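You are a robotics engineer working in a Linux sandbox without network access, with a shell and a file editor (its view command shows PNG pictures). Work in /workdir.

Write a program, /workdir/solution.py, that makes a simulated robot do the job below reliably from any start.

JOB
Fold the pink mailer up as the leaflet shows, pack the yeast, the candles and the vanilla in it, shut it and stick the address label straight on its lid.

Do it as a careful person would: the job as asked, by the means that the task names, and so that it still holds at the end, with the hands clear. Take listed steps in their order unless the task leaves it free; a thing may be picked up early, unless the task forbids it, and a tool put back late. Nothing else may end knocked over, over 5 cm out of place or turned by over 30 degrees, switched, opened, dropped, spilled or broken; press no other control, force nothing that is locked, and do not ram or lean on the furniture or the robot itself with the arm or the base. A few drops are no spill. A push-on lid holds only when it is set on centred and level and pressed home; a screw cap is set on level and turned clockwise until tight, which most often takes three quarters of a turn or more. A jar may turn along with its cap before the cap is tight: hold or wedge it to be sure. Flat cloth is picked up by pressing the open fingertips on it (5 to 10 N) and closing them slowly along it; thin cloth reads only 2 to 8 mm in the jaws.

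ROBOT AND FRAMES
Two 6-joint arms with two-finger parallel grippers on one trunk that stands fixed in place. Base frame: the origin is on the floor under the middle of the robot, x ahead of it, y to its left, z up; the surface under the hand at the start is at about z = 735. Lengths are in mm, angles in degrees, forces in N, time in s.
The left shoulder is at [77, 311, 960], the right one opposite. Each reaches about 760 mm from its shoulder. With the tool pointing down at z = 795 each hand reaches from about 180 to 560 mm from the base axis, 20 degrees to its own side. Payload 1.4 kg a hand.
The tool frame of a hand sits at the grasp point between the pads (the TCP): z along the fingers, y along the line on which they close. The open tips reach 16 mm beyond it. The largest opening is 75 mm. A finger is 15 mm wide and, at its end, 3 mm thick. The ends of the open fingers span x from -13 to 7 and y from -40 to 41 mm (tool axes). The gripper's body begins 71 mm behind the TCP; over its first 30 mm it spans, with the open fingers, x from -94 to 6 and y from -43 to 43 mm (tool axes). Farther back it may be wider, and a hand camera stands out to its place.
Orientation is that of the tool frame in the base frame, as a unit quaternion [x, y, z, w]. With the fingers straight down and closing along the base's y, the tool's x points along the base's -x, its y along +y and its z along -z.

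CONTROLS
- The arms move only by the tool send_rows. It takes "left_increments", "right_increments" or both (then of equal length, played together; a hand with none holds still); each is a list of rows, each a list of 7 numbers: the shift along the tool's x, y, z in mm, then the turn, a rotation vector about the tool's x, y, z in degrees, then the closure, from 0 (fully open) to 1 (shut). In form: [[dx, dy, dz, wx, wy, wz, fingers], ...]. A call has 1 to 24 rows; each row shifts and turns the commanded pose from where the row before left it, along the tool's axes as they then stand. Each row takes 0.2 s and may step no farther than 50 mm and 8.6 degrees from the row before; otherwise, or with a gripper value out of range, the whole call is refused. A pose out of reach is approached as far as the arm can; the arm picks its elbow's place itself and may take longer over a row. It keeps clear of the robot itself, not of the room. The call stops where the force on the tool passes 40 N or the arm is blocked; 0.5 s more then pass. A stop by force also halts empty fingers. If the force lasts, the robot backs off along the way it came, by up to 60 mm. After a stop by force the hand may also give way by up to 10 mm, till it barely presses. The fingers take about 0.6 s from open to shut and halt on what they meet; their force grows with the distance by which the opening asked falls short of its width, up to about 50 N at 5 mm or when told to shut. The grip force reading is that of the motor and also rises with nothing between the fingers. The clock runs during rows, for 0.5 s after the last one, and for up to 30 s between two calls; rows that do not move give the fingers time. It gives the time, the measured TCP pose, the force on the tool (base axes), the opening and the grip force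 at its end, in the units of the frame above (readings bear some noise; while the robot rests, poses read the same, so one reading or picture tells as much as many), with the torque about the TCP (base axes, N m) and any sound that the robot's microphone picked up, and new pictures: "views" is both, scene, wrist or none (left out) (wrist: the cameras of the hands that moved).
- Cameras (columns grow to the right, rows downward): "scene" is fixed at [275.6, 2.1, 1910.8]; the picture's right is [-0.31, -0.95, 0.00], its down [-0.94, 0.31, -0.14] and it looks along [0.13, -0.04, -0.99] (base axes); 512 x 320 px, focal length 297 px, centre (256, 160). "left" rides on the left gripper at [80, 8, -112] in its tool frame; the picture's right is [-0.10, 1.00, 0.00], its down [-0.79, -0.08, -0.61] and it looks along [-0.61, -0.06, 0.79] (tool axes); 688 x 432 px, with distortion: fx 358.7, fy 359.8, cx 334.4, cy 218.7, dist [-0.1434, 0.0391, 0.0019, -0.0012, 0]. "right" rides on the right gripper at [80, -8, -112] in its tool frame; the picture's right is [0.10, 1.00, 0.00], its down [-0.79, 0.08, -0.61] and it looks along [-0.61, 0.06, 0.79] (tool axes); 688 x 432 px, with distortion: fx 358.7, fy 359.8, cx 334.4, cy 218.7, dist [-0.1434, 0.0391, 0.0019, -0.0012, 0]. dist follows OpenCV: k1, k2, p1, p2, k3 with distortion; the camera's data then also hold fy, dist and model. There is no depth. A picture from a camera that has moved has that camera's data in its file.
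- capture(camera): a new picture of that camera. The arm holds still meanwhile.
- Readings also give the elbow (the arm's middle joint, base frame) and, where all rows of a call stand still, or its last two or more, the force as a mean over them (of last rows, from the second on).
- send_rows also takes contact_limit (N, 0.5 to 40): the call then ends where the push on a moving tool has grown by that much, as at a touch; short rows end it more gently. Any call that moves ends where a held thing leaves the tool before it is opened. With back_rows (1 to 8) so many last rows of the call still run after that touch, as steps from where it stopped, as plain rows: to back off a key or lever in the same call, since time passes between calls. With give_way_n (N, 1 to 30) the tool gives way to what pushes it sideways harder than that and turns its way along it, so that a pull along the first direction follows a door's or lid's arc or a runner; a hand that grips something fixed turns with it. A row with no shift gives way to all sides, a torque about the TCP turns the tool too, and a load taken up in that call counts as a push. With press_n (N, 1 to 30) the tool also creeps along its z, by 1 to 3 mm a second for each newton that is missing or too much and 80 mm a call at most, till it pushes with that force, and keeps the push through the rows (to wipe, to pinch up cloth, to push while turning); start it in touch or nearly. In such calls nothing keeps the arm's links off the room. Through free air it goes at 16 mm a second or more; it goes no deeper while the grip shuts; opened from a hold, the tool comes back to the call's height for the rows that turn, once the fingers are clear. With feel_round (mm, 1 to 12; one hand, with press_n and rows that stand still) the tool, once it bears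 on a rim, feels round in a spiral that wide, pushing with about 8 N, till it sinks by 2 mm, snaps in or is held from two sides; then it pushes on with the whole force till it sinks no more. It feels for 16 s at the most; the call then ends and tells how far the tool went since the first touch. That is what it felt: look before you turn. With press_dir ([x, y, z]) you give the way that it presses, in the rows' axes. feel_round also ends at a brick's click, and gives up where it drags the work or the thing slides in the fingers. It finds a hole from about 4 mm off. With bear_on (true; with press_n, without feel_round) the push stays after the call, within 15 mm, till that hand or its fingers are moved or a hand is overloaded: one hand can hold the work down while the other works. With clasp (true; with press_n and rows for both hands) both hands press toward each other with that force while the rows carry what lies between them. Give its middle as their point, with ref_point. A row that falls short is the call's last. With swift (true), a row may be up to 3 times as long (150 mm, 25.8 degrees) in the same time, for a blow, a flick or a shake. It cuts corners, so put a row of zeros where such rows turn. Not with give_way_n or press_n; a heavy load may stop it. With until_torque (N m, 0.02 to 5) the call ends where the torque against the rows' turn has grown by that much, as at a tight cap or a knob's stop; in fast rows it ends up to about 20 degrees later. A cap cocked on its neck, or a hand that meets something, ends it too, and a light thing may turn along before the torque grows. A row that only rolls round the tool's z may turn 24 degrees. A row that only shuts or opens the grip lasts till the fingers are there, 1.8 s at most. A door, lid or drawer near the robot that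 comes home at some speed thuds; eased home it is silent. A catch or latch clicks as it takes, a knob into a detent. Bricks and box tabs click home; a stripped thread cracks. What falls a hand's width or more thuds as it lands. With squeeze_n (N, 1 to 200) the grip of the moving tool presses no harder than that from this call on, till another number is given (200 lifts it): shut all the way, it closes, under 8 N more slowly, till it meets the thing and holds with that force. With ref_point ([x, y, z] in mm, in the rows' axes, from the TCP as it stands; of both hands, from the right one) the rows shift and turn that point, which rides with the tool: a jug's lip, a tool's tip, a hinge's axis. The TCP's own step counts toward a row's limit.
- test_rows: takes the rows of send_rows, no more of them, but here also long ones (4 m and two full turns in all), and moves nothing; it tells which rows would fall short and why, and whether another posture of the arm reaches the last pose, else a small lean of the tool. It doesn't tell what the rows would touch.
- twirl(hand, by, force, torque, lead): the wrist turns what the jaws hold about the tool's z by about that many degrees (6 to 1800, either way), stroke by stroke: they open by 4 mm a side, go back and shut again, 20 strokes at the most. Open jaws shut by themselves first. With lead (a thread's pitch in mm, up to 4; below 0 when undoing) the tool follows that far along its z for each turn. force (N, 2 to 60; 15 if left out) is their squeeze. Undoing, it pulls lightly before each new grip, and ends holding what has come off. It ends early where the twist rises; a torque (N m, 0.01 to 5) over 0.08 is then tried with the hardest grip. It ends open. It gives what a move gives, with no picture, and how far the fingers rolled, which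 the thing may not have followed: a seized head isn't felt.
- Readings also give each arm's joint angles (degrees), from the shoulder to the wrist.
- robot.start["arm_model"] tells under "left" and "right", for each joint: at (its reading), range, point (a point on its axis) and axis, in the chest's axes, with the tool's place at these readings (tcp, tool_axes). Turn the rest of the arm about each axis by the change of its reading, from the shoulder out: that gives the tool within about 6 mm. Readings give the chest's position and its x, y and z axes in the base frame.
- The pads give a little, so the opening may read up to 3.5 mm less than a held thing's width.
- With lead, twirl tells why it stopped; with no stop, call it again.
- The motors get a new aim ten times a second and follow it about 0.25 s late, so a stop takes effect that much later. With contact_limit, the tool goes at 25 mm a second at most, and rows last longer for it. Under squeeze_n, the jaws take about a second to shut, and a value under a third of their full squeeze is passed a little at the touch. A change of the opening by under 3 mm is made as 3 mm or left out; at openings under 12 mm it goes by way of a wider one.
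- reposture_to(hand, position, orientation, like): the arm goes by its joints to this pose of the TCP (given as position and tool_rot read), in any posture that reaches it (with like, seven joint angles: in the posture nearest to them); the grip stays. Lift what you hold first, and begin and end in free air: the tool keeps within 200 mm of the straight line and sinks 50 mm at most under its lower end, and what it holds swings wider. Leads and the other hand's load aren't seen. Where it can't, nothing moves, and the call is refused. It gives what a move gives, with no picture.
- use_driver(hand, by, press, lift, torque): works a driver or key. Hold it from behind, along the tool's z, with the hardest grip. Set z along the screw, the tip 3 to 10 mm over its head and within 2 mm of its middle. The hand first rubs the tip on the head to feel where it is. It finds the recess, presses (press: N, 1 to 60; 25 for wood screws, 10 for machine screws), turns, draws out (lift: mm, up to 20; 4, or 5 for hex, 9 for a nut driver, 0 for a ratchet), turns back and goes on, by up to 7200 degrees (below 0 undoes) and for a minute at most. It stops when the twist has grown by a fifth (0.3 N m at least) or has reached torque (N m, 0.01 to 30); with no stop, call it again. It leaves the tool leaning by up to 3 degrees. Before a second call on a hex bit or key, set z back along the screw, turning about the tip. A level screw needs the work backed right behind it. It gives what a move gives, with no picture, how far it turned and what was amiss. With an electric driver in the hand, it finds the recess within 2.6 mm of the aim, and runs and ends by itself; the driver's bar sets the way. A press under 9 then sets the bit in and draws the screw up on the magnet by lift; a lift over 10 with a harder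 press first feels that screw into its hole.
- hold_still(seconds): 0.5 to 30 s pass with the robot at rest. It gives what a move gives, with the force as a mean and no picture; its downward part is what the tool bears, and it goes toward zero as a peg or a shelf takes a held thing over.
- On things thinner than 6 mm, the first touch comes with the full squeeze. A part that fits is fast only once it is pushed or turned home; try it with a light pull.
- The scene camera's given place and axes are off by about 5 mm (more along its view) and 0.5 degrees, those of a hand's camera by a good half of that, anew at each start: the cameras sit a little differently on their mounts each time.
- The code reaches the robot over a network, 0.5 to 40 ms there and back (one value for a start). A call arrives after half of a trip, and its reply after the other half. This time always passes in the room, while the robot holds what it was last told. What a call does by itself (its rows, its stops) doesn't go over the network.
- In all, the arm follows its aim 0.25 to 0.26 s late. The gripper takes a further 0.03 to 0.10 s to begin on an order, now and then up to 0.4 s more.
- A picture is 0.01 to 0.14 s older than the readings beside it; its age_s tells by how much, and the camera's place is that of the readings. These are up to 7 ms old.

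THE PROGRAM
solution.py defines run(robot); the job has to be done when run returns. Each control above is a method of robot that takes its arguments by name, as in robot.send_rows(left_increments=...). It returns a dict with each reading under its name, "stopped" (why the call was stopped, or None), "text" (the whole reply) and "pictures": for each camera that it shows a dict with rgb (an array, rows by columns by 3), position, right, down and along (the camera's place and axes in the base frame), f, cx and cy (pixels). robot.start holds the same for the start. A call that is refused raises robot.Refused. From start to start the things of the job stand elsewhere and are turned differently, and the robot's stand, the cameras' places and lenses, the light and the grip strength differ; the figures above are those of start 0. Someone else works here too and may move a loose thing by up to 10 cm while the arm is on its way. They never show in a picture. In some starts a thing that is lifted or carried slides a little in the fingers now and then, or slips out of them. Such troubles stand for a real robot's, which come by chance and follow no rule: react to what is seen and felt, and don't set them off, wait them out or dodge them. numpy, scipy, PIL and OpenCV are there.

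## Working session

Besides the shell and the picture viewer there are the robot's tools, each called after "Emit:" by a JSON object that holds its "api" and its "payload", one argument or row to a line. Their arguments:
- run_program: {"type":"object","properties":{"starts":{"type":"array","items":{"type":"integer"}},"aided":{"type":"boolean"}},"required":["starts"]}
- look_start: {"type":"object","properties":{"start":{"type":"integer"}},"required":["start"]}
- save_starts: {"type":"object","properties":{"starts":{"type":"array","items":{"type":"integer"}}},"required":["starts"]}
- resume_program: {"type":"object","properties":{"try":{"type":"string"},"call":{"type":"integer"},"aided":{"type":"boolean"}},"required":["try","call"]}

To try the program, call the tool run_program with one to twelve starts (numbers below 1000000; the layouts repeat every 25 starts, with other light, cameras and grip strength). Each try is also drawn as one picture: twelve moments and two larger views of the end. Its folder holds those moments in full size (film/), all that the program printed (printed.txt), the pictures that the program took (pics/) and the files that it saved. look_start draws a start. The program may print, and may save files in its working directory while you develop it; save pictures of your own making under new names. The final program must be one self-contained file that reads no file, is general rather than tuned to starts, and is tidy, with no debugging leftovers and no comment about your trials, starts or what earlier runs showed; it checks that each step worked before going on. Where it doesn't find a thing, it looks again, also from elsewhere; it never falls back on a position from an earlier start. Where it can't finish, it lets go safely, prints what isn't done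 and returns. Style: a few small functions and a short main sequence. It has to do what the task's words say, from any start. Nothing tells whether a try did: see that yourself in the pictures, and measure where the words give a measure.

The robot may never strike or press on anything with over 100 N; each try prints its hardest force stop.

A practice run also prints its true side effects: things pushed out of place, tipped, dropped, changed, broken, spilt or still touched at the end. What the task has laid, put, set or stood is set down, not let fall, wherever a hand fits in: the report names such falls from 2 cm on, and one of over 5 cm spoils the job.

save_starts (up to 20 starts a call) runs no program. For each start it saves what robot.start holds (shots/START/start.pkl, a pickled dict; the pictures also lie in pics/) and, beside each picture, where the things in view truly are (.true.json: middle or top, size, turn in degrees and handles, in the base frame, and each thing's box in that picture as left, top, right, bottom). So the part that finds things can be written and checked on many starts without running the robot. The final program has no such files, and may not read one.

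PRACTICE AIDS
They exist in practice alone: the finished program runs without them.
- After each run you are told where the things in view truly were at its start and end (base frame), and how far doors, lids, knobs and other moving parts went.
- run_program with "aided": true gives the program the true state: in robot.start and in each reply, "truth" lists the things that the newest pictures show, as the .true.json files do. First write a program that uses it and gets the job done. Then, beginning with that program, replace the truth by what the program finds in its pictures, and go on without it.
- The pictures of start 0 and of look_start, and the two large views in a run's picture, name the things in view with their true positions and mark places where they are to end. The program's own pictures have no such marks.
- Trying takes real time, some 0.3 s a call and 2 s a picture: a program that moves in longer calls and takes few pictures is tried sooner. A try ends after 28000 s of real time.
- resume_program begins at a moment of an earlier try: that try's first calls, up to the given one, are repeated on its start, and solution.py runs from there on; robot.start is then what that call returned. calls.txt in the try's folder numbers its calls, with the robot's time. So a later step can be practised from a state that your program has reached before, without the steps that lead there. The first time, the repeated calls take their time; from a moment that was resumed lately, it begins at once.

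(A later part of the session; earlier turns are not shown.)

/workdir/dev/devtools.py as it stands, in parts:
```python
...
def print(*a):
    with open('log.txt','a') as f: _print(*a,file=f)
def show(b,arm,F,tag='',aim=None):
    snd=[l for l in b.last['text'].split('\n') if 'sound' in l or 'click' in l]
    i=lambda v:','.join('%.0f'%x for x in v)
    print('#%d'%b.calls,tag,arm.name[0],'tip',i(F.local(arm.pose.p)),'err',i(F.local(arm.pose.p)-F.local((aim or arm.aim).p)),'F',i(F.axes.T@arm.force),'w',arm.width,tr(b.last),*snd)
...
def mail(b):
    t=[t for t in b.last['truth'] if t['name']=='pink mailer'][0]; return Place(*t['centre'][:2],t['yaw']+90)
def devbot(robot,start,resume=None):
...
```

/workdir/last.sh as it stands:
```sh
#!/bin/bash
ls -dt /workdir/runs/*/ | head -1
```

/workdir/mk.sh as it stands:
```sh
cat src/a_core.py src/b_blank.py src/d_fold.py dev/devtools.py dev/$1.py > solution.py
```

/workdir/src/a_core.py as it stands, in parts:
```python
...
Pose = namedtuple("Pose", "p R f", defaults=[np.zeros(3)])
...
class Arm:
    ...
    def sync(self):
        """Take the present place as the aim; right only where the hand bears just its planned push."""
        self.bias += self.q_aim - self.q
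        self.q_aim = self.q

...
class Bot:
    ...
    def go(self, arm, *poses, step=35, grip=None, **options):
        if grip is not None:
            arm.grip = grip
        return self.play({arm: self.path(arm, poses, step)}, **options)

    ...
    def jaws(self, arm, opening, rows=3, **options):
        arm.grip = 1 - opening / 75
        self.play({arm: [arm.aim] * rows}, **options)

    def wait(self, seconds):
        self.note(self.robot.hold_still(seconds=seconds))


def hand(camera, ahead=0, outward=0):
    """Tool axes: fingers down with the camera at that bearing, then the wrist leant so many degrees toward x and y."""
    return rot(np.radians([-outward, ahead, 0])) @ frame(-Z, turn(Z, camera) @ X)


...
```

```bash
cd /workdir && cat $(./last.sh)/log.txt | grep -v -E "back ear (-?[0-9]|[0-9][0-9]|1[0-4][0-9]) |side (26|52|78|90|103|116) |front ([0-9][0-9]|1[012][0-9]) |back [0-9]" | cut -c1-170
```

```text
resume 206.0 206.0
#112 back left r tip 146,121,214 err 1,1,1 F -5,-1,-1 w 0.0 M421,-37,736 y3 t0 F=87 Li=21 eLF=-14
#134 back ear 157 l tip 55,57,36 err 3,2,0 F -2,1,2 w 0.0 M420,-32,736 y5 t0 B=62 F=87 eLB=152 eRF=-14
#135 back ear 157 l tip 53,55,36 err 1,-0,0 F -1,1,2 w 0.0 M420,-32,736 y5 t0 B=62 F=87 eLB=152 eRF=-14
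#136 back ear 157 l tip 53,55,36 err 0,0,1 F 2,-0,-1 w 0.0 M420,-32,736 y5 t0 B=62 F=87 eLB=152 eRF=-14
#139 back ear left l tip 31,138,78 err -3,1,-4 F 1,0,-2 w 0.0 M420,-32,736 y5 t0 B=62 F=87 Li=21 eLB=89 eLF=-14 eRF=-14
#162 back ear 157 r tip 54,58,35 err 2,2,-0 F -3,1,1 w 0.0 M420,-32,736 y5 t0 B=59 F=87 eLB=89 eLF=-13 eRB=154 eRF=-13
#163 back ear 157 r tip 54,55,36 err 1,0,1 F 0,1,-1 w 0.0 M420,-32,736 y5 t0 B=59 F=87 eLB=89 eLF=-13 eRB=155 eRF=-13
#164 back ear 157 r tip 52,55,35 err -0,-0,-0 F 1,1,1 w 0.0 M420,-32,736 y5 t0 B=59 F=87 eLB=89 eLF=-13 eRB=154 eRF=-13
#167 back ear left r tip 35,136,81 err 1,-1,-1 F 0,-0,-1 w 0.0 M420,-32,736 y5 t0 B=60 F=87 Ri=21 eLB=89 eLF=-13 eRB=90 eRF=-13
#171 gripped r tip 38,100,47 err -2,-3,-3 F 1,-2,0 w 2.3 M420,-33,736 y5 t0 B=60 F=87 Ri=21 eLB=89 eLF=-13 eRB=88 eRF=-13
#172 anchored r tip 20,96,36 err 0,-1,-1 F 2,-0,11 w 2.3 M420,-33,736 y5 t0 B=85 F=87 Ri=21 eLB=89 eLF=-13 eRB=90 eRF=-13
#179 gripped l tip -54,127,55 err -6,5,-0 F 0,0,2 w 27.4 M420,-33,737 y4 t0 B=91 Ri=21 eLB=89 eRB=89 eRF=-13
#182 turned l tip -49,72,56 err 2,5,2 F 0,0,2 w 2.3 M421,-32,736 y4 t0 B=92 F=88 Ri=21 eLB=89 eLF=153 eRB=88 eRF=-13
#185 ear left l tip -28,91,156 err 5,-1,1 F -1,1,-0 w 22.3 M421,-32,736 y4 t0 B=92 F=86 Ri=21 eLF=89 eRB=88 eRF=-13
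#189 side 27 l tip -9,234,20 err 1,0,2 F 1,2,-1 w 0.0 M421,-32,736 y4 t0 B=92 F=86 Li=22 Ri=21 eRB=88 eRF=-13
#190 side 40 l tip -7,223,44 err 3,-0,3 F 1,1,-2 w 0.0 M421,-32,736 y4 t0 B=92 F=86 Li=30 Lo=6 Lt=5 Ri=21 eRB=88 eRF=-13
#191 side 53 l tip -8,208,63 err 2,-1,0 F -1,3,-0 w 0.0 M421,-32,736 y4 t0 B=92 F=86 Li=39 Lo=10 Lt=9 Ri=21 eRB=88 eRF=-13
#192 side 67 l tip -8,188,87 err 2,-2,1 F -0,1,-1 w 0.0 M421,-32,737 y4 t0 B=92 Li=41 Lo=22 Lt=11 Ri=21 eRB=88 eRF=-13
#193 side 80 l tip -10,167,104 err 0,1,-0 F -1,2,-1 w 0.0 M421,-32,737 y4 t0 B=92 Li=40 Lo=35 Lt=11 Ri=21 eRB=88 eRF=-13
#194 side 93 l tip -9,166,111 err -0,-2,0 F 2,-0,1 w 56.3 M421,-32,736 y4 t0 B=92 Li=43 Lo=49 Lt=11 Ri=21 eRB=88 eRF=-13
#195 side 107 l tip -9,147,114 err -1,-2,-2 F -1,2,1 w 72.4 M421,-32,736 y4 t0 B=92 Li=43 Lo=62 Lt=12 eLF=89 eRB=88 eRF=-13
#196 side 120 l tip -9,120,113 err -1,-1,-2 F -1,1,1 w 72.4 M421,-32,736 y4 t0 Li=43 Lo=75 Lt=11 eLB=89 eLF=89 eRB=88 eRF=-13 wL=-3
#197 side 133 l tip -9,100,109 err -1,-1,1 F -2,2,0 w 72.4 M421,-32,736 y4 t0 Li=45 Lo=82 Lt=12 eLB=89 eLF=89 eRB=88 eRF=-13 wL=-4
#198 side 146 l tip -8,90,96 err -1,-1,-1 F -1,1,2 w 72.4 M421,-32,736 y4 t0 Li=56 Lo=84 Lt=12 eLB=89 eLF=89 eRB=88 eRF=-13 wL=-4
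#199 side 160 l tip -8,83,86 err -1,1,0 F 1,1,2 w 66.2 M421,-32,736 y4 t0 Li=66 Lo=84 Lt=12 eLB=89 eLF=89 eRB=88 eRF=-13 wL=-4
#200 side 173 l tip -7,78,75 err -0,2,-0 F -1,2,4 w 60.1 M421,-32,736 y4 t0 Li=78 Lo=84 Lt=12 eLB=89 eLF=89 eRB=88 eRF=-13 wL=-3
#201 side 186 l tip -7,76,63 err 1,1,-2 F 0,2,2 w 56.2 M421,-32,736 y4 t0 F=86 Li=94 Lo=86 Lt=10 eLB=89 eLF=89 eRB=88 eRF=-13 wL=-3
#202 side 200 l tip -9,76,56 err -0,-0,-0 F -1,0,2 w 53.5 M421,-32,736 y4 t0 F=86 Li=104 Lo=87 Lt=10 eLB=90 eLF=89 eRB=88 eRF=-13 wL=-3
#203 side 213 l tip -9,83,46 err 0,3,-2 F -0,-0,3 w 49.5 M421,-32,736 y4 t0 F=86 Li=120 Lo=88 Lt=10 eLB=90 eLF=89 eRB=88 eRF=-13
#204 side 226 l tip -9,88,40 err 0,6,-0 F -0,-1,1 w 43.7 M421,-32,736 y4 t0 F=86 Li=134 Lo=89 Lt=10 eLB=90 eLF=90 eRB=88 eRF=-13
#205 side 240 l tip -8,88,34 err 2,1,2 F -0,-1,0 w 38.0 M421,-32,736 y4 t0 F=86 Li=141 Lo=90 Lt=10 eLB=90 eLF=90 eRB=88 eRF=-13
#206 side 240 l tip -8,86,33 err 1,0,1 F 1,-2,1 w 38.0 M421,-32,736 y4 t0 F=86 Li=141 Lo=90 Lt=10 eLB=90 eLF=90 eRB=88 eRF=-13
#207 side 240 l tip -9,86,33 err 0,0,0 F 1,-2,0 w 38.0 M421,-32,736 y4 t0 F=86 Li=141 Lo=90 Lt=10 eLB=90 eLF=90 eRB=88 eRF=-13
#208 pinch l tip -9,93,31 err 1,-1,6 F -1,2,4 w 15.5 M421,-32,736 y3 t0 F=87 Li=129 Lo=90 Lt=41 eLB=90 eLF=90 eRB=88 eRF=-13
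#209 pinch l tip -10,94,29 err 0,1,4 F -0,3,4 w 8.8 M421,-32,737 y3 t0 F=87 Li=124 Lo=90 Lt=55 eLB=90 eLF=90 eRB=88 eRF=-13
#210 pinch l tip -10,94,29 err 0,1,4 F -2,4,3 w 8.8 M421,-32,737 y3 t0 F=87 Li=122 Lo=90 Lt=58 eLB=90 eLF=90 eRB=88 eRF=-13
#211 open l tip -10,97,24 err 0,4,-1 F -1,0,1 w 40.0 M421,-32,736 y3 t0 F=87 Li=120 Lo=90 Lt=45 eLB=90 eLF=90 eRB=88 eRF=-13
#212 open l tip -10,97,24 err 0,4,-1 F -1,0,2 w 40.0 M421,-32,736 y3 t0 F=87 Li=120 Lo=90 Lt=45 eLB=90 eLF=90 eRB=88 eRF=-13
```

```bash
cd /workdir && cat > dev/e15.py <<'E'
def run(robot):
    b=devbot(robot,17,resume='039_start17'); L,R=b.arms
    M=mail(b); L.sync(); L.bias*=0
    p,Rr,_=L.aim
    for sq,f in((14,12),(14,24)):
        b.go(L,Pose(p,Rr,-f*Z),Pose(p,Rr,-f*Z),squeeze_n=sq); show(b,L,M,'press %d'%f)
    b.wait(2); show(b,L,M,'wait')
    b.go(L,Pose(p,Rr))
    T=hand(180,-45,0)
    b.go(L,M((30,95,32),T),step=4,grip=1-20/75); L.sync(); show(b,L,M,'lean')
    b.jaws(L,0,squeeze_n=9); show(b,L,M,'pinch')
    for z,f in((20,10),(15,18),(15,26)):
        b.go(L,M((30,95,z),T,-f*Z),step=3); show(b,L,M,'press %d'%f)
    b.wait(2); show(b,L,M,'wait')
    print(b.last['text'][:600])
E
sh mk.sh e15;  python3 dev/dry.py 039_start17 210 2>&1 | tail -4
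```

```text
dry ok, t=414 calls 220
```

Emit:
{"api": "resume_program", "payload": {
  "try": "039_start17",
  "call": 210,
  "aided": true
}}

```text
start 17: the program ran to its end; ended at 414 s after 10 calls; force stops 0; side effects: mo box right back ear is still touched; mo box left side is still touched; mo box left inner is still touched; picture: runs/040_start17/film.png
truly, at the start (base frame, mm): pink mailer middle [386.0, -38.0, 736.0], turned -91.0 degrees; yeast middle [507.0, 184.0, 745.0], turned 140.0 degrees; pink mailer inside top [390.0, -38.0, 738.0], turned -91.0 degrees; candles middle [479.0, 285.0, 744.0], turned 82.0 degrees; vanilla middle [474.0, 392.0, 744.0], turned 102.0 degrees; address label middle [432.0, -404.0, 810.0], turned -98.0 degrees; pink mailer left inner wall middle [389.0, 170.0, 736.0], turned to 0.0 degrees (shut 90.0, open 0.0); pink mailer left wall top middle [388.0, 133.0, 736.0], turned to 0.0 degrees (shut 90.0, open 0.0); pink mailer left outer wall middle [388.0, 95.0, 736.0], turned to 0.0 degrees (shut 90.0, open 0.0); pink mailer left front ear middle [293.0, 86.0, 736.0], turned to -0.0 degrees (shut 90.0, open 0.0); pink mailer left back ear middle [482.0, 83.0, 736.0], turned to 0.0 degrees (shut 90.0, open 0.0); label feeder middle [472.0, -409.0, 772.0], turned -98.0 degrees; pink mailer left lid wing middle [578.0, 72.0, 736.0], turned to 0.0 degrees (shut 90.0, open 0.0); pink mailer front wall middle [290.0, -37.0, 736.0], turned to 0.0 degrees (shut 90.0, open 0.0); pink mailer back wall middle [482.0, -40.0, 736.0], turned to -0.0 degrees (shut 90.0, open 0.0); pink mailer right inner wall middle [383.0, -246.0, 736.0], turned to 0.0 degrees (shut 90.0, open 0.0)
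truly, at the end (base frame, mm): pink mailer middle [425.0, -31.0, 736.0], turned -88.0 degrees; yeast middle [511.0, 185.0, 745.0], turned 140.0 degrees; pink mailer inside top [429.0, -31.0, 738.0], turned -88.0 degrees; candles middle [479.0, 285.0, 744.0], turned 82.0 degrees; vanilla middle [474.0, 392.0, 744.0], turned 102.0 degrees; address label middle [432.0, -404.0, 810.0], turned -98.0 degrees; pink mailer left outer wall middle [422.0, 67.0, 771.0], turned to 90.4 degrees (shut 90.0, open 0.0); pink mailer left inner wall middle [422.0, 61.0, 775.0], turned to 119.2 degrees (shut 90.0, open 0.0); pink mailer left back ear middle [455.0, 65.0, 769.0], turned to 89.9 degrees (shut 90.0, open 0.0); pink mailer right back ear middle [461.0, -126.0, 769.0], turned to 86.7 degrees (shut 90.0, open 0.0); pink mailer left wall top middle [422.0, 64.0, 807.0], turned to 60.4 degrees (shut 90.0, open 0.0); pink mailer left front ear middle [386.0, 63.0, 771.0], turned to 89.9 degrees (shut 90.0, open 0.0); pink mailer right outer wall middle [428.0, -164.0, 737.0], turned to 0.3 degrees (shut 90.0, open 0.0); pink mailer right front ear middle [359.0, -154.0, 769.0], turned to -13.4 degrees (shut 90.0, open 0.0); pink mailer right wall top middle [430.0, -201.0, 737.0], turned to 0.2 degrees (shut 90.0, open 0.0); pink mailer back wall middle [485.0, -29.0, 771.0], turned to 91.3 degrees (shut 90.0, open 0.0)
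truly, parts that move: pink mailer left inner wall turns from 90 (shut) to 0 (open) degrees: 0 at the start, 0 to 140.9 on the way, 119.2 at the end; pink mailer left wall top turns from 90 (shut) to 0 (open) degrees: 0 at the start, 0 to 60.5 on the way, 60.4 at the end; pink mailer left outer wall turns from 90 (shut) to 0 (open) degrees: 0 at the start, 0 to 90.5 on the way, 90.4 at the end; pink mailer left front ear turns from 90 (shut) to 0 (open) degrees: -0 at the start, -13.5 to 153.3 on the way, 89.9 at the end; pink mailer left back ear turns from 90 (shut) to 0 (open) degrees: 0 at the start, -2 to 150.6 on the way, 89.9 at the end; pink mailer left lid wing turns from 90 (shut) to 0 (open) degrees: 0 at the start, -3.8 to 0 on the way, -2.5 at the end; pink mailer front wall turns from 90 (shut) to 0 (open) degrees: 0 at the start, 0 to 89.9 on the way, 86.9 at the end; pink mailer back wall turns from 90 (shut) to 0 (open) degrees: -0 at the start, -0 to 110.7 on the way, 91.3 at the end
```

```bash
cd /workdir && cat $(./last.sh)/log.txt | cut -c1-190 | head -14
```

```text
resume 394.2 393.3
#210 press 12 l tip -12,93,30 err 0,-1,1 F 1,2,12 w 9.5 M422,-32,736 y3 t0 F=87 Li=120 Lo=90 Lt=59 eLB=90 eLF=90 eRB=88 eRF=-13
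#211 press 24 l tip -16,93,19 err -4,-1,-10 F 3,1,18 w 9.7 M422,-32,736 y3 t0 F=87 Li=120 Lo=90 Lt=60 eLB=90 eLF=90 eRB=88 eRF=-13
#212 wait l tip -16,93,18 err -4,-1,-12 F 4,0,18 w 9.5 M422,-32,736 y3 t0 F=87 Li=119 Lo=90 Lt=60 eLB=90 eLF=90 eRB=88 eRF=-13
#214 lean l tip 26,93,27 err 0,0,0 F -2,2,2 w 20.3 M424,-31,736 y2 t0 B=91 Li=119 Lo=90 Lt=48 eLB=90 eLF=90 eRB=87 eRF=-13
#215 pinch l tip 28,97,27 err 2,4,-0 F -4,-0,6 w 10.4 M425,-31,736 y2 t0 B=91 Li=124 Lo=90 Lt=53 eLB=90 eLF=90 eRB=87 eRF=-13
#216 press 10 l tip 29,95,24 err -1,-0,4 F -2,-1,20 w 9.4 M425,-31,736 y2 t0 B=91 Li=121 Lo=90 Lt=58 eLB=90 eLF=90 eRB=87 eRF=-13
#217 press 18 l tip 26,96,18 err -4,1,4 F -4,1,26 w 8.5 M425,-31,736 y2 t0 B=91 Li=120 Lo=90 Lt=60 eLB=90 eLF=90 eRB=87 eRF=-13
#218 press 26 l tip 26,94,19 err -3,-1,4 F -3,1,30 w 8.5 M425,-31,736 y2 t0 B=91 Li=120 Lo=90 Lt=60 eLB=90 eLF=90 eRB=87 eRF=-13
#219 wait l tip 26,94,19 err -3,-1,4 F -3,0,29 w 8.5 M425,-31,736 y2 t0 B=91 Li=119 Lo=90 Lt=60 eLB=90 eLF=90 eRB=87 eRF=-13
time_s: 414.4
left_position: [421.6, 61.4, 760.3]
left_tool_rot: [-0.002, 0.929, 0.003, 0.369]
left_wrist_force: [-3.0, 0.3, 29.2]
```

```bash
cd /workdir
cat > dev/e15.py <<'E'
def run(robot):
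    b=devbot(robot,17,resume='040_start17'); L,R=b.arms
    M=mail(b)
    for w in(11,14,17):
        b.jaws(L,w,rows=5,squeeze_n=200); show(b,L,M,'open %d'%w)
        b.wait(1.5); show(b,L,M,'wait')
    for c in('left','right'): robot.capture(camera=c)
E
sh mk.sh e15; tail -3 runs/040_start17/calls.txt
```

```text
218 410.5 s send_rows
219 411.9 s send_rows
220 414.4 s hold_still
```

Emit:
{"api": "resume_program", "payload": {
  "try": "040_start17",
  "call": 220,
  "aided": true
}}

```text
start 17: the program ran to its end; ended at 425 s after 8 calls; force stops 0; side effects: mo box right back ear is still touched; mo box left side is still touched; mo box left roll is still touched; picture: runs/041_start17/film.png
truly, at the start (base frame, mm): pink mailer middle [386.0, -38.0, 736.0], turned -91.0 degrees; yeast middle [507.0, 184.0, 745.0], turned 140.0 degrees; pink mailer inside top [390.0, -38.0, 738.0], turned -91.0 degrees; candles middle [479.0, 285.0, 744.0], turned 82.0 degrees; vanilla middle [474.0, 392.0, 744.0], turned 102.0 degrees; address label middle [432.0, -404.0, 810.0], turned -98.0 degrees; pink mailer left inner wall middle [389.0, 170.0, 736.0], turned to 0.0 degrees (shut 90.0, open 0.0); pink mailer left wall top middle [388.0, 133.0, 736.0], turned to 0.0 degrees (shut 90.0, open 0.0); pink mailer left outer wall middle [388.0, 95.0, 736.0], turned to 0.0 degrees (shut 90.0, open 0.0); pink mailer left front ear middle [293.0, 86.0, 736.0], turned to -0.0 degrees (shut 90.0, open 0.0); pink mailer left back ear middle [482.0, 83.0, 736.0], turned to 0.0 degrees (shut 90.0, open 0.0); label feeder middle [472.0, -409.0, 772.0], turned -98.0 degrees; pink mailer left lid wing middle [578.0, 72.0, 736.0], turned to 0.0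 degrees (shut 90.0, open 0.0); pink mailer front wall middle [290.0, -37.0, 736.0], turned to 0.0 degrees (shut 90.0, open 0.0); pink mailer back wall middle [482.0, -40.0, 736.0], turned to -0.0 degrees (shut 90.0, open 0.0); pink mailer right inner wall middle [383.0, -246.0, 736.0], turned to 0.0 degrees (shut 90.0, open 0.0)
truly, at the end (base frame, mm): pink mailer middle [425.0, -31.0, 736.0], turned -88.0 degrees; yeast middle [511.0, 185.0, 745.0], turned 140.0 degrees; pink mailer inside top [429.0, -31.0, 738.0], turned -88.0 degrees; candles middle [479.0, 285.0, 744.0], turned 82.0 degrees; vanilla middle [474.0, 392.0, 744.0], turned 102.0 degrees; address label middle [432.0, -404.0, 810.0], turned -98.0 degrees; pink mailer left inner wall middle [422.0, 61.0, 774.0], turned to 109.2 degrees (shut 90.0, open 0.0); pink mailer left outer wall middle [422.0, 68.0, 771.0], turned to 89.8 degrees (shut 90.0, open 0.0); pink mailer left wall top middle [422.0, 64.0, 807.0], turned to 69.6 degrees (shut 90.0, open 0.0); pink mailer left front ear middle [386.0, 63.0, 771.0], turned to 89.6 degrees (shut 90.0, open 0.0); pink mailer right outer wall middle [428.0, -164.0, 737.0], turned to 0.3 degrees (shut 90.0, open 0.0); pink mailer right front ear middle [358.0, -154.0, 769.0], turned to -13.4 degrees (shut 90.0, open 0.0); pink mailer right wall top middle [429.0, -201.0, 737.0], turned to 0.2 degrees (shut 90.0, open 0.0); pink mailer back wall middle [485.0, -29.0, 771.0], turned to 91.3 degrees (shut 90.0, open 0.0); pink mailer right lid wing middle [488.0, -142.0, 866.0], turned to -0.0 degrees (shut 90.0, open 0.0); pink mailer right inner wall middle [430.0, -236.0, 749.0], turned to 20.7 degrees (shut 90.0, open 0.0)
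truly, parts that move: pink mailer left inner wall turns from 90 (shut) to 0 (open) degrees: 0 at the start, 0 to 124.2 on the way, 109.2 at the end; pink mailer left wall top turns from 90 (shut) to 0 (open) degrees: 0 at the start, 0 to 69.6 on the way, 69.6 at the end; pink mailer left outer wall turns from 90 (shut) to 0 (open) degrees: 0 at the start, 0 to 90.4 on the way, 89.8 at the end; pink mailer left front ear turns from 90 (shut) to 0 (open) degrees: -0 at the start, -0 to 90 on the way, 89.6 at the end; pink mailer left back ear turns from 90 (shut) to 0 (open) degrees: 0 at the start, 0 to 0 on the way, 0 at the end; pink mailer left lid wing turns from 90 (shut) to 0 (open) degrees: 0 at the start, -2.2 to 0 on the way, -2.2 at the end; pink mailer front wall turns from 90 (shut) to 0 (open) degrees: 0 at the start, 0 to 87 on the way, 86.9 at the end; pink mailer back wall turns from 90 (shut) to 0 (open) degrees: -0 at the start, -0 to 91.3 on the way, 91.3 at the end
```

```bash
cd /workdir && cat $(./last.sh)/log.txt | cut -c1-190 | head -14; ls $(./last.sh)/pics
```

```text
resume 414.4 414.4
#220 open 11 l tip 21,93,17 err -4,-1,2 F -1,-2,33 w 10.4 M425,-31,736 y2 t0 B=91 Li=110 Lo=90 Lt=69 eLF=90 eRB=87 eRF=-13
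#221 wait l tip 21,93,17 err -4,-1,2 F -1,-1,34 w 10.4 M425,-31,736 y2 t0 B=91 Li=110 Lo=90 Lt=69 eLF=90 eRB=87 eRF=-13
#222 open 14 l tip 21,91,17 err -4,-3,2 F 1,-3,30 w 14.0 M425,-31,736 y2 t0 B=91 Li=110 Lo=90 Lt=70 eLF=90 eRB=87 eRF=-13
#223 wait l tip 21,91,17 err -4,-3,2 F 1,-3,31 w 14.0 M425,-31,736 y2 t0 B=91 Li=109 Lo=90 Lt=70 eLF=90 eRB=87 eRF=-13
#224 open 17 l tip 21,90,17 err -4,-4,2 F 0,-3,32 w 16.7 M425,-31,736 y2 t0 B=91 Li=109 Lo=90 Lt=70 eLF=90 eRB=87 eRF=-13
#225 wait l tip 21,90,17 err -4,-4,2 F 1,-3,31 w 16.7 M425,-31,736 y2 t0 B=91 Li=109 Lo=90 Lt=70 eLF=90 eRB=87 eRF=-13
276_left.json
276_left.png
277_right.json
277_right.png
```

```bash
cd /workdir && ls && cat src/a_core.py && cat src/b_blank.py
```

```text
dev
last.sh
mk.sh
pics
runs
shots
solution.py
src
start0
tmp
import math
from collections import namedtuple

import cv2
import numpy as np
from scipy.ndimage import map_coordinates
from scipy.spatial.transform import Rotation

TABLE = 735.0
CARD = 3.0
X, Y, Z = np.eye(3)
JOINTS = [0, 1, 3, 4, 5, 6]
TIP = np.array([2.0, 0.0, 16.0])  # between the fingertips, from the TCP

# Where the fingertips are, the tool's axes, and the force that the tips exert.
Pose = namedtuple("Pose", "p R f", defaults=[np.zeros(3)])


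class Failed(Exception):
    """A step that could not be done."""


def vec(*v):
    return np.array(v, float)


def norm(v):
    return float(np.linalg.norm(v))


def unit(v):
    return np.asarray(v, float) / norm(v)


def rot(v):
    return cv2.Rodrigues(np.asarray(v, float))[0]


def rotvec(R):
    return Rotation.from_matrix(R).as_rotvec()


def turn(axis, degrees):
    return rot(unit(axis) * math.radians(degrees))


def frame(z, x):
    """Tool axes with the fingers along z and the camera's side toward x."""
    z = unit(z)
    x = unit(np.asarray(x, float) - z * np.dot(z, x))
    return np.stack([x, np.cross(z, x), z], 1)


DOWN = frame(-Z, -X)


def between(a, b, step, swing):
    """Poses from a (left out) to b, at most step mm and swing degrees apart."""
    w = rotvec(b.R @ a.R.T)
    n = math.ceil(max(0.1, norm(b.p - a.p) / step, math.degrees(norm(w)) / swing, norm(b.f - a.f) / 2.5))
    return [Pose(a.p + (b.p - a.p) * s, rot(w * s) @ a.R, a.f + (b.f - a.f) * s) for s in np.arange(1, n + 1) / n]


class Arm:
    """One arm: its kinematics, its calibration and what it was last told."""

    SAG = vec(0, 0.08, 0.0, 0.7, 0.7, 1.5)  # unread give, degrees per N m of weight
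    GIVE = np.degrees(1e-3 / vec(80, 80, 80, 10, 10, 10))  # the motors' give, degrees per N mm
    HOME = vec(20, 20, 100, 40, 80, 0)
    BAND = vec(0.26, 0.82, 0.55, 0.58, 0.52, 0.42)  # by how much friction holds each joint back

    def __init__(self, name, start):
        model, chest = start["arm_model"][name], vec(*start["chest position"])
        self.name, self.side = name, 1 if name == "left" else -1
        self.q0 = vec(*model["at"])[JOINTS]
        self.limits = np.array(model["range"])[JOINTS]
        self.points = np.array(model["point"])[JOINTS] + chest
        self.axes = [unit(model["axis"][j]) for j in JOINTS]
        self.tool = Rotation.from_matrix(np.array(model["tool_axes"]).T).as_matrix()
        self.tip = vec(*model["tcp"]) + chest + self.tool @ TIP
        self.cal = np.zeros(15)  # joint offsets, base shift, camera shift, camera turn
        self.grip = 0.0
        self.point = np.zeros(3)  # the point of the hand that poses refer to, from TIP
        self.read(start)
        self.rebase()
        picture = start["pictures"][name]
        p, R, _ = self.reading
        axes = np.stack([picture[k] for k in ("right", "down", "along")], 1)
        self.mount = R.T @ (picture["position"] - p), R.T @ axes

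    def read(self, reply):
        key = self.name + "_"
        self.q = vec(*reply[key + "joint angles"])[JOINTS]
        R = Rotation.from_quat(reply[key + "tool_rot"]).as_matrix()
        self.reading = Pose(vec(*reply[key + "position"]) + R @ TIP, R)
        self.force = vec(*reply[key + "wrist_force"])
        self.width = reply[key + "gripper_width"]

    def use(self, across=0.0):
        """Let poses refer to a point this far from the middle of the jaws."""
        self.point = vec(0, across, 0)

    def rebase(self):
        """After a stop the command restarts from where the hand is."""
        self.q_sent, self.q_aim, self.push = self.q, self.q, np.zeros(3)
        self.bias, self.lag = np.zeros(6), np.zeros(6)

    def sync(self):
        """Take the present place as the aim; right only where the hand bears just its planned push."""
        self.bias += self.q_aim - self.q
        self.q_aim = self.q

    def chain(self, q):
        R, t, points, axes = np.eye(3), np.zeros(3), [], []
        for axis, point, angle in zip(self.axes, self.points, np.radians(q - self.q0)):
            points.append(R @ point + t)
            axes.append(R @ axis)
            R = R @ rot(axis * angle)
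            t = points[-1] - R @ point
        return R @ self.tip + t, R @ self.tool, np.array(points), np.array(axes)

    def sag(self, q, push=np.zeros(3)):
        """How far the links give, unread, under their weight and the tips' push."""
        p, R, points, axes = self.chain(q)
        centres = np.vstack([(points[1:4] + points[2:5]) / 2, points[5], p + R @ vec(-37, 0, -111)])
        moments = np.cumsum((centres * vec(1.2, 0.9, 0.4, 0.35, 0.7)[:, None])[::-1], 0)[::-1]
        levers = moments - points[1:] * vec(3.55, 2.35, 1.45, 1.05, 0.7)[:, None]
        weight = 9.81 * vec(0, *(axes[1:, 1] * levers[:, 0] - axes[1:, 0] * levers[:, 1]))
        return self.SAG * 1e-3 * (weight - np.cross(axes, p + R @ self.point - points) @ push)

    def true_pose(self, q, cal=None, sag=None):
        cal = self.cal if cal is None else cal
        p, R = self.chain(q + cal[:6] + (self.sag(q, self.push) if sag is None else sag))[:2]
        return Pose(p + cal[6:9], R)

    @property
    def pose(self):
        p, R, _ = self.true_pose(self.q)
        return Pose(p + R @ self.point + self.reading.p - self.chain(self.q)[0], R)

    @property
    def aim(self):
        p, R, _ = self.true_pose(self.q_aim)
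        return Pose(p + R @ self.point, R, self.push)

    def solve(self, pose, q):
        """Joint readings that truly put the tool at pose, and by how much they miss it."""
        for i in range(40):
            if i < 3 or i % 4 == 0:
                offset = self.cal[:6] + self.sag(q, pose.f)
            p, R, points, axes = self.chain(q + offset)
            miss = np.r_[pose.p - pose.R @ self.point - self.cal[6:9] - p, 200 * rotvec(pose.R @ R.T)]
            if norm(miss) < 0.1:
                break
            J = np.hstack([np.cross(axes, p - points), 200 * axes]).T
            step = np.degrees(np.linalg.solve(J.T @ J + 10 * np.eye(6), J.T @ miss))
            q = np.clip(q + step * min(1, 25 / abs(step).max()), self.limits[:, 0] + 3, self.limits[:, 1] - 3)
        return q, norm(miss)

    def rows(self, poses):
        """Rows for send_rows that pass through poses, with friction and the pushes made up for."""
        rows = []
        for pose in poses:
            q, miss = self.solve(pose, self.q_aim)
            if miss > 3:
                raise Failed(f"the {self.name} hand does not reach {pose.p.round()}")
            self.lag = np.clip(self.lag + (q - self.q_aim) / 0.08, -1, 1)
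            self.q_aim, self.push = q, pose.f
            p, R, points, axes = self.chain(q)
            give = self.GIVE * (np.cross(axes, p + R @ self.point - points) @ pose.f)
            q = q + self.bias + self.BAND * self.lag + give
            q = np.clip(q, self.limits[:, 0] + 0.5, self.limits[:, 1] - 0.5)
            a, b = (Pose(p - R @ TIP, R) for p, R, *_ in (self.chain(self.q_sent), self.chain(q)))
            for c in between(a, b, 49, 8.5):
                rows.append([*map(float, a.R.T @ (c.p - a.p)), *map(float, np.degrees(rotvec(a.R.T @ c.R))), self.grip])
                a = c
            self.q_sent = q
        return rows


class Bot:
    """Both arms, moved in true base coordinates."""

    def __init__(self, robot):
        self.robot, self.last, self.stops = robot, robot.start, 0
        self.left, self.right = self.arms = Arm("left", robot.start), Arm("right", robot.start)

    def note(self, reply):
        self.last = reply
        for arm in self.arms:
            arm.read(reply)

    def play(self, paths, **options):
        """Play one list of poses for each arm together; True if it ran to its end."""
        rows = {arm: arm.rows(poses) for arm, poses in paths.items()}
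        n = max(map(len, rows.values()))
        for i in range(0, n, 24):
            part = {arm.name + "_increments": (r + [[0.0] * 6 + [arm.grip]] * n)[i:min(n, i + 24)] for arm, r in rows.items()}
            self.note(self.robot.send_rows(**part, **options))
            if self.last["stopped"] or "out of reach" in self.last["text"]:
                print("STOP", self.last["stopped"], [l for l in self.last["text"].split("\n") if "reach" in l])
                for arm in paths:
                    arm.rebase()
                self.stops += 1
                if self.stops > 0:
                    raise Failed("stopped")
                return False
        return True

    def path(self, arm, poses, step):
        out, at = [], arm.aim
        for pose in poses:
            out += between(at, pose, step, min(6.0, step))
            at = pose
        return out

    def go(self, arm, *poses, step=35, grip=None, **options):
        if grip is not None:
            arm.grip = grip
        return self.play({arm: self.path(arm, poses, step)}, **options)

    def travel(self, arm, pose, grip=None):
        """Take a raised hand to pose by turning its joints evenly, never dipping on the way."""
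        q, miss = arm.solve(pose, arm.HOME * vec(arm.side, 1, 1, 1, 1, 1))
        if miss > 3:
            raise Failed(f"the {arm.name} hand does not reach {pose.p.round()}")
        start, poses = arm.aim, []
        n = math.ceil(max(0.1, abs(q - arm.q_aim).max() / 6, norm(pose.p - start.p) / 38))
        for s in np.arange(1, n + 1) / n:
            p, R, _ = arm.true_pose(arm.q_aim + (q - arm.q_aim) * s)
            p = p + R @ arm.point
            poses.append(Pose(vec(p[0], p[1], max(p[2], start.p[2] + (pose.p[2] - start.p[2]) * s)), R))
        if grip is not None:
            arm.grip = grip
        return self.play({arm: poses})

    def land(self, arm, pose, back=12 * Z):
        """Bring a free hand exactly to pose, coming from pose + back."""
        for _ in range(3):
            self.go(arm, Pose(pose.p + back, pose.R), pose)
            miss = norm(arm.pose.p - pose.p)
            if (arm.pose.p - pose.p) @ unit(back) > 7:
                raise Failed(f"the {arm.name} hand came down on something")
            arm.sync()
            if miss < 1.5:
                break

    def follow(self, arm, *poses, step=8):
        """Go through poses one by one, making up for the load met on the way."""
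        for pose in poses:
            self.go(arm, pose, step=step)
            arm.sync()

    def jaws(self, arm, opening, rows=3, **options):
        arm.grip = 1 - opening / 75
        self.play({arm: [arm.aim] * rows}, **options)

    def wait(self, seconds):
        self.note(self.robot.hold_still(seconds=seconds))


def hand(camera, ahead=0, outward=0):
    """Tool axes: fingers down with the camera at that bearing, then the wrist leant so many degrees toward x and y."""
    return rot(np.radians([-outward, ahead, 0])) @ frame(-Z, turn(Z, camera) @ X)


class Place:
    """A frame on the table; with side -1 its y is mirrored, so that one recipe serves both sides."""

    def __init__(self, x, y, heading, side=1):
        self.origin, self.heading, self.side = vec(x, y, TABLE), heading, side
        self.axes = turn(Z, heading) * vec(1, side, 1)

    def toward(self, arm):
        return Place(*self.origin[:2], self.heading, arm.side)

    def world(self, p):
        return self.origin + np.asarray(p, float) @ self.axes.T

    def local(self, p):
        return (p - self.origin) @ self.axes

    def __call__(self, p, R, f=(0, 0, 0)):
        return Pose(self.world(p), self.axes @ R * vec(1, self.side, 1), self.axes @ f)


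def mirrored(points):
    return points + [(x, -y) for x, y in points[::-1]]


def panel_table():
    """For each panel of the flat blank: its parent, a point of its crease, the way out from there and its outline."""
    panels = {
        "base": (None, (0, 0), (1, 0), mirrored([(-61.5, 98), (61.5, 98)])),
        "front": ("base", (-61.5, 0), (-1, 0), mirrored([(-130.5, 95), (-61.5, 95)])),
        "back": ("base", (61.5, 0), (1, 0), mirrored([(61.5, 95), (130.5, 95)])),
        "lid": ("back", (130.5, 0), (1, 0), mirrored([(130.5, 87.5), (248, 87.5)])),
        "flap": ("lid", (248, 0), (1, 0), mirrored([(248, 82.3), (290, 82.3), (304, 76.5), (310.5, 62)])),
    }
    ear = [(65, 95), (65, 152.5), (112, 152.5), (126, 127), (128, 95)]
    wing = [(130.5, 87.5), (138, 108.5), (147, 120), (156, 129), (183, 146.5), (221, 146.5), (241.5, 87.5)]
    for side in (1, -1):
        for name, parent, outline in (
            ("front ear", "front", [(-x, y) for x, y in ear[::-1]]),
            ("back ear", "back", ear),
            ("wing", "lid", wing),
            ("outer", "base", [(-63, 98), (-63, 167), (63, 167), (63, 98)]),
            ("top", ("outer", side), [(-58.5, 167), (-58.5, 174), (58.5, 174), (58.5, 167)]),
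            ("inner", ("top", side), [(-58.5, 174), (-55.5, 241), (55.5, 241), (58.5, 174)]),
        ):
            panels[name, side] = parent, (0, side * outline[0][1]), (0, side), [(x, side * y) for x, y in outline][::side]
    return panels


PANELS = panel_table()


def lift(folds, name):
    """The turn and shift that take a panel from where it lay flat to where these fold angles put it."""
    parent, hinge, out, _ = PANELS[name]
    if parent is None:
        return np.eye(3), np.zeros(3)
    R, t = lift(folds, parent)
    hinge, fold = vec(*hinge, CARD / 2), turn((out[1], -out[0], 0), folds.get(name, 0))
    return R @ fold, R @ (hinge - fold @ hinge) + t
```

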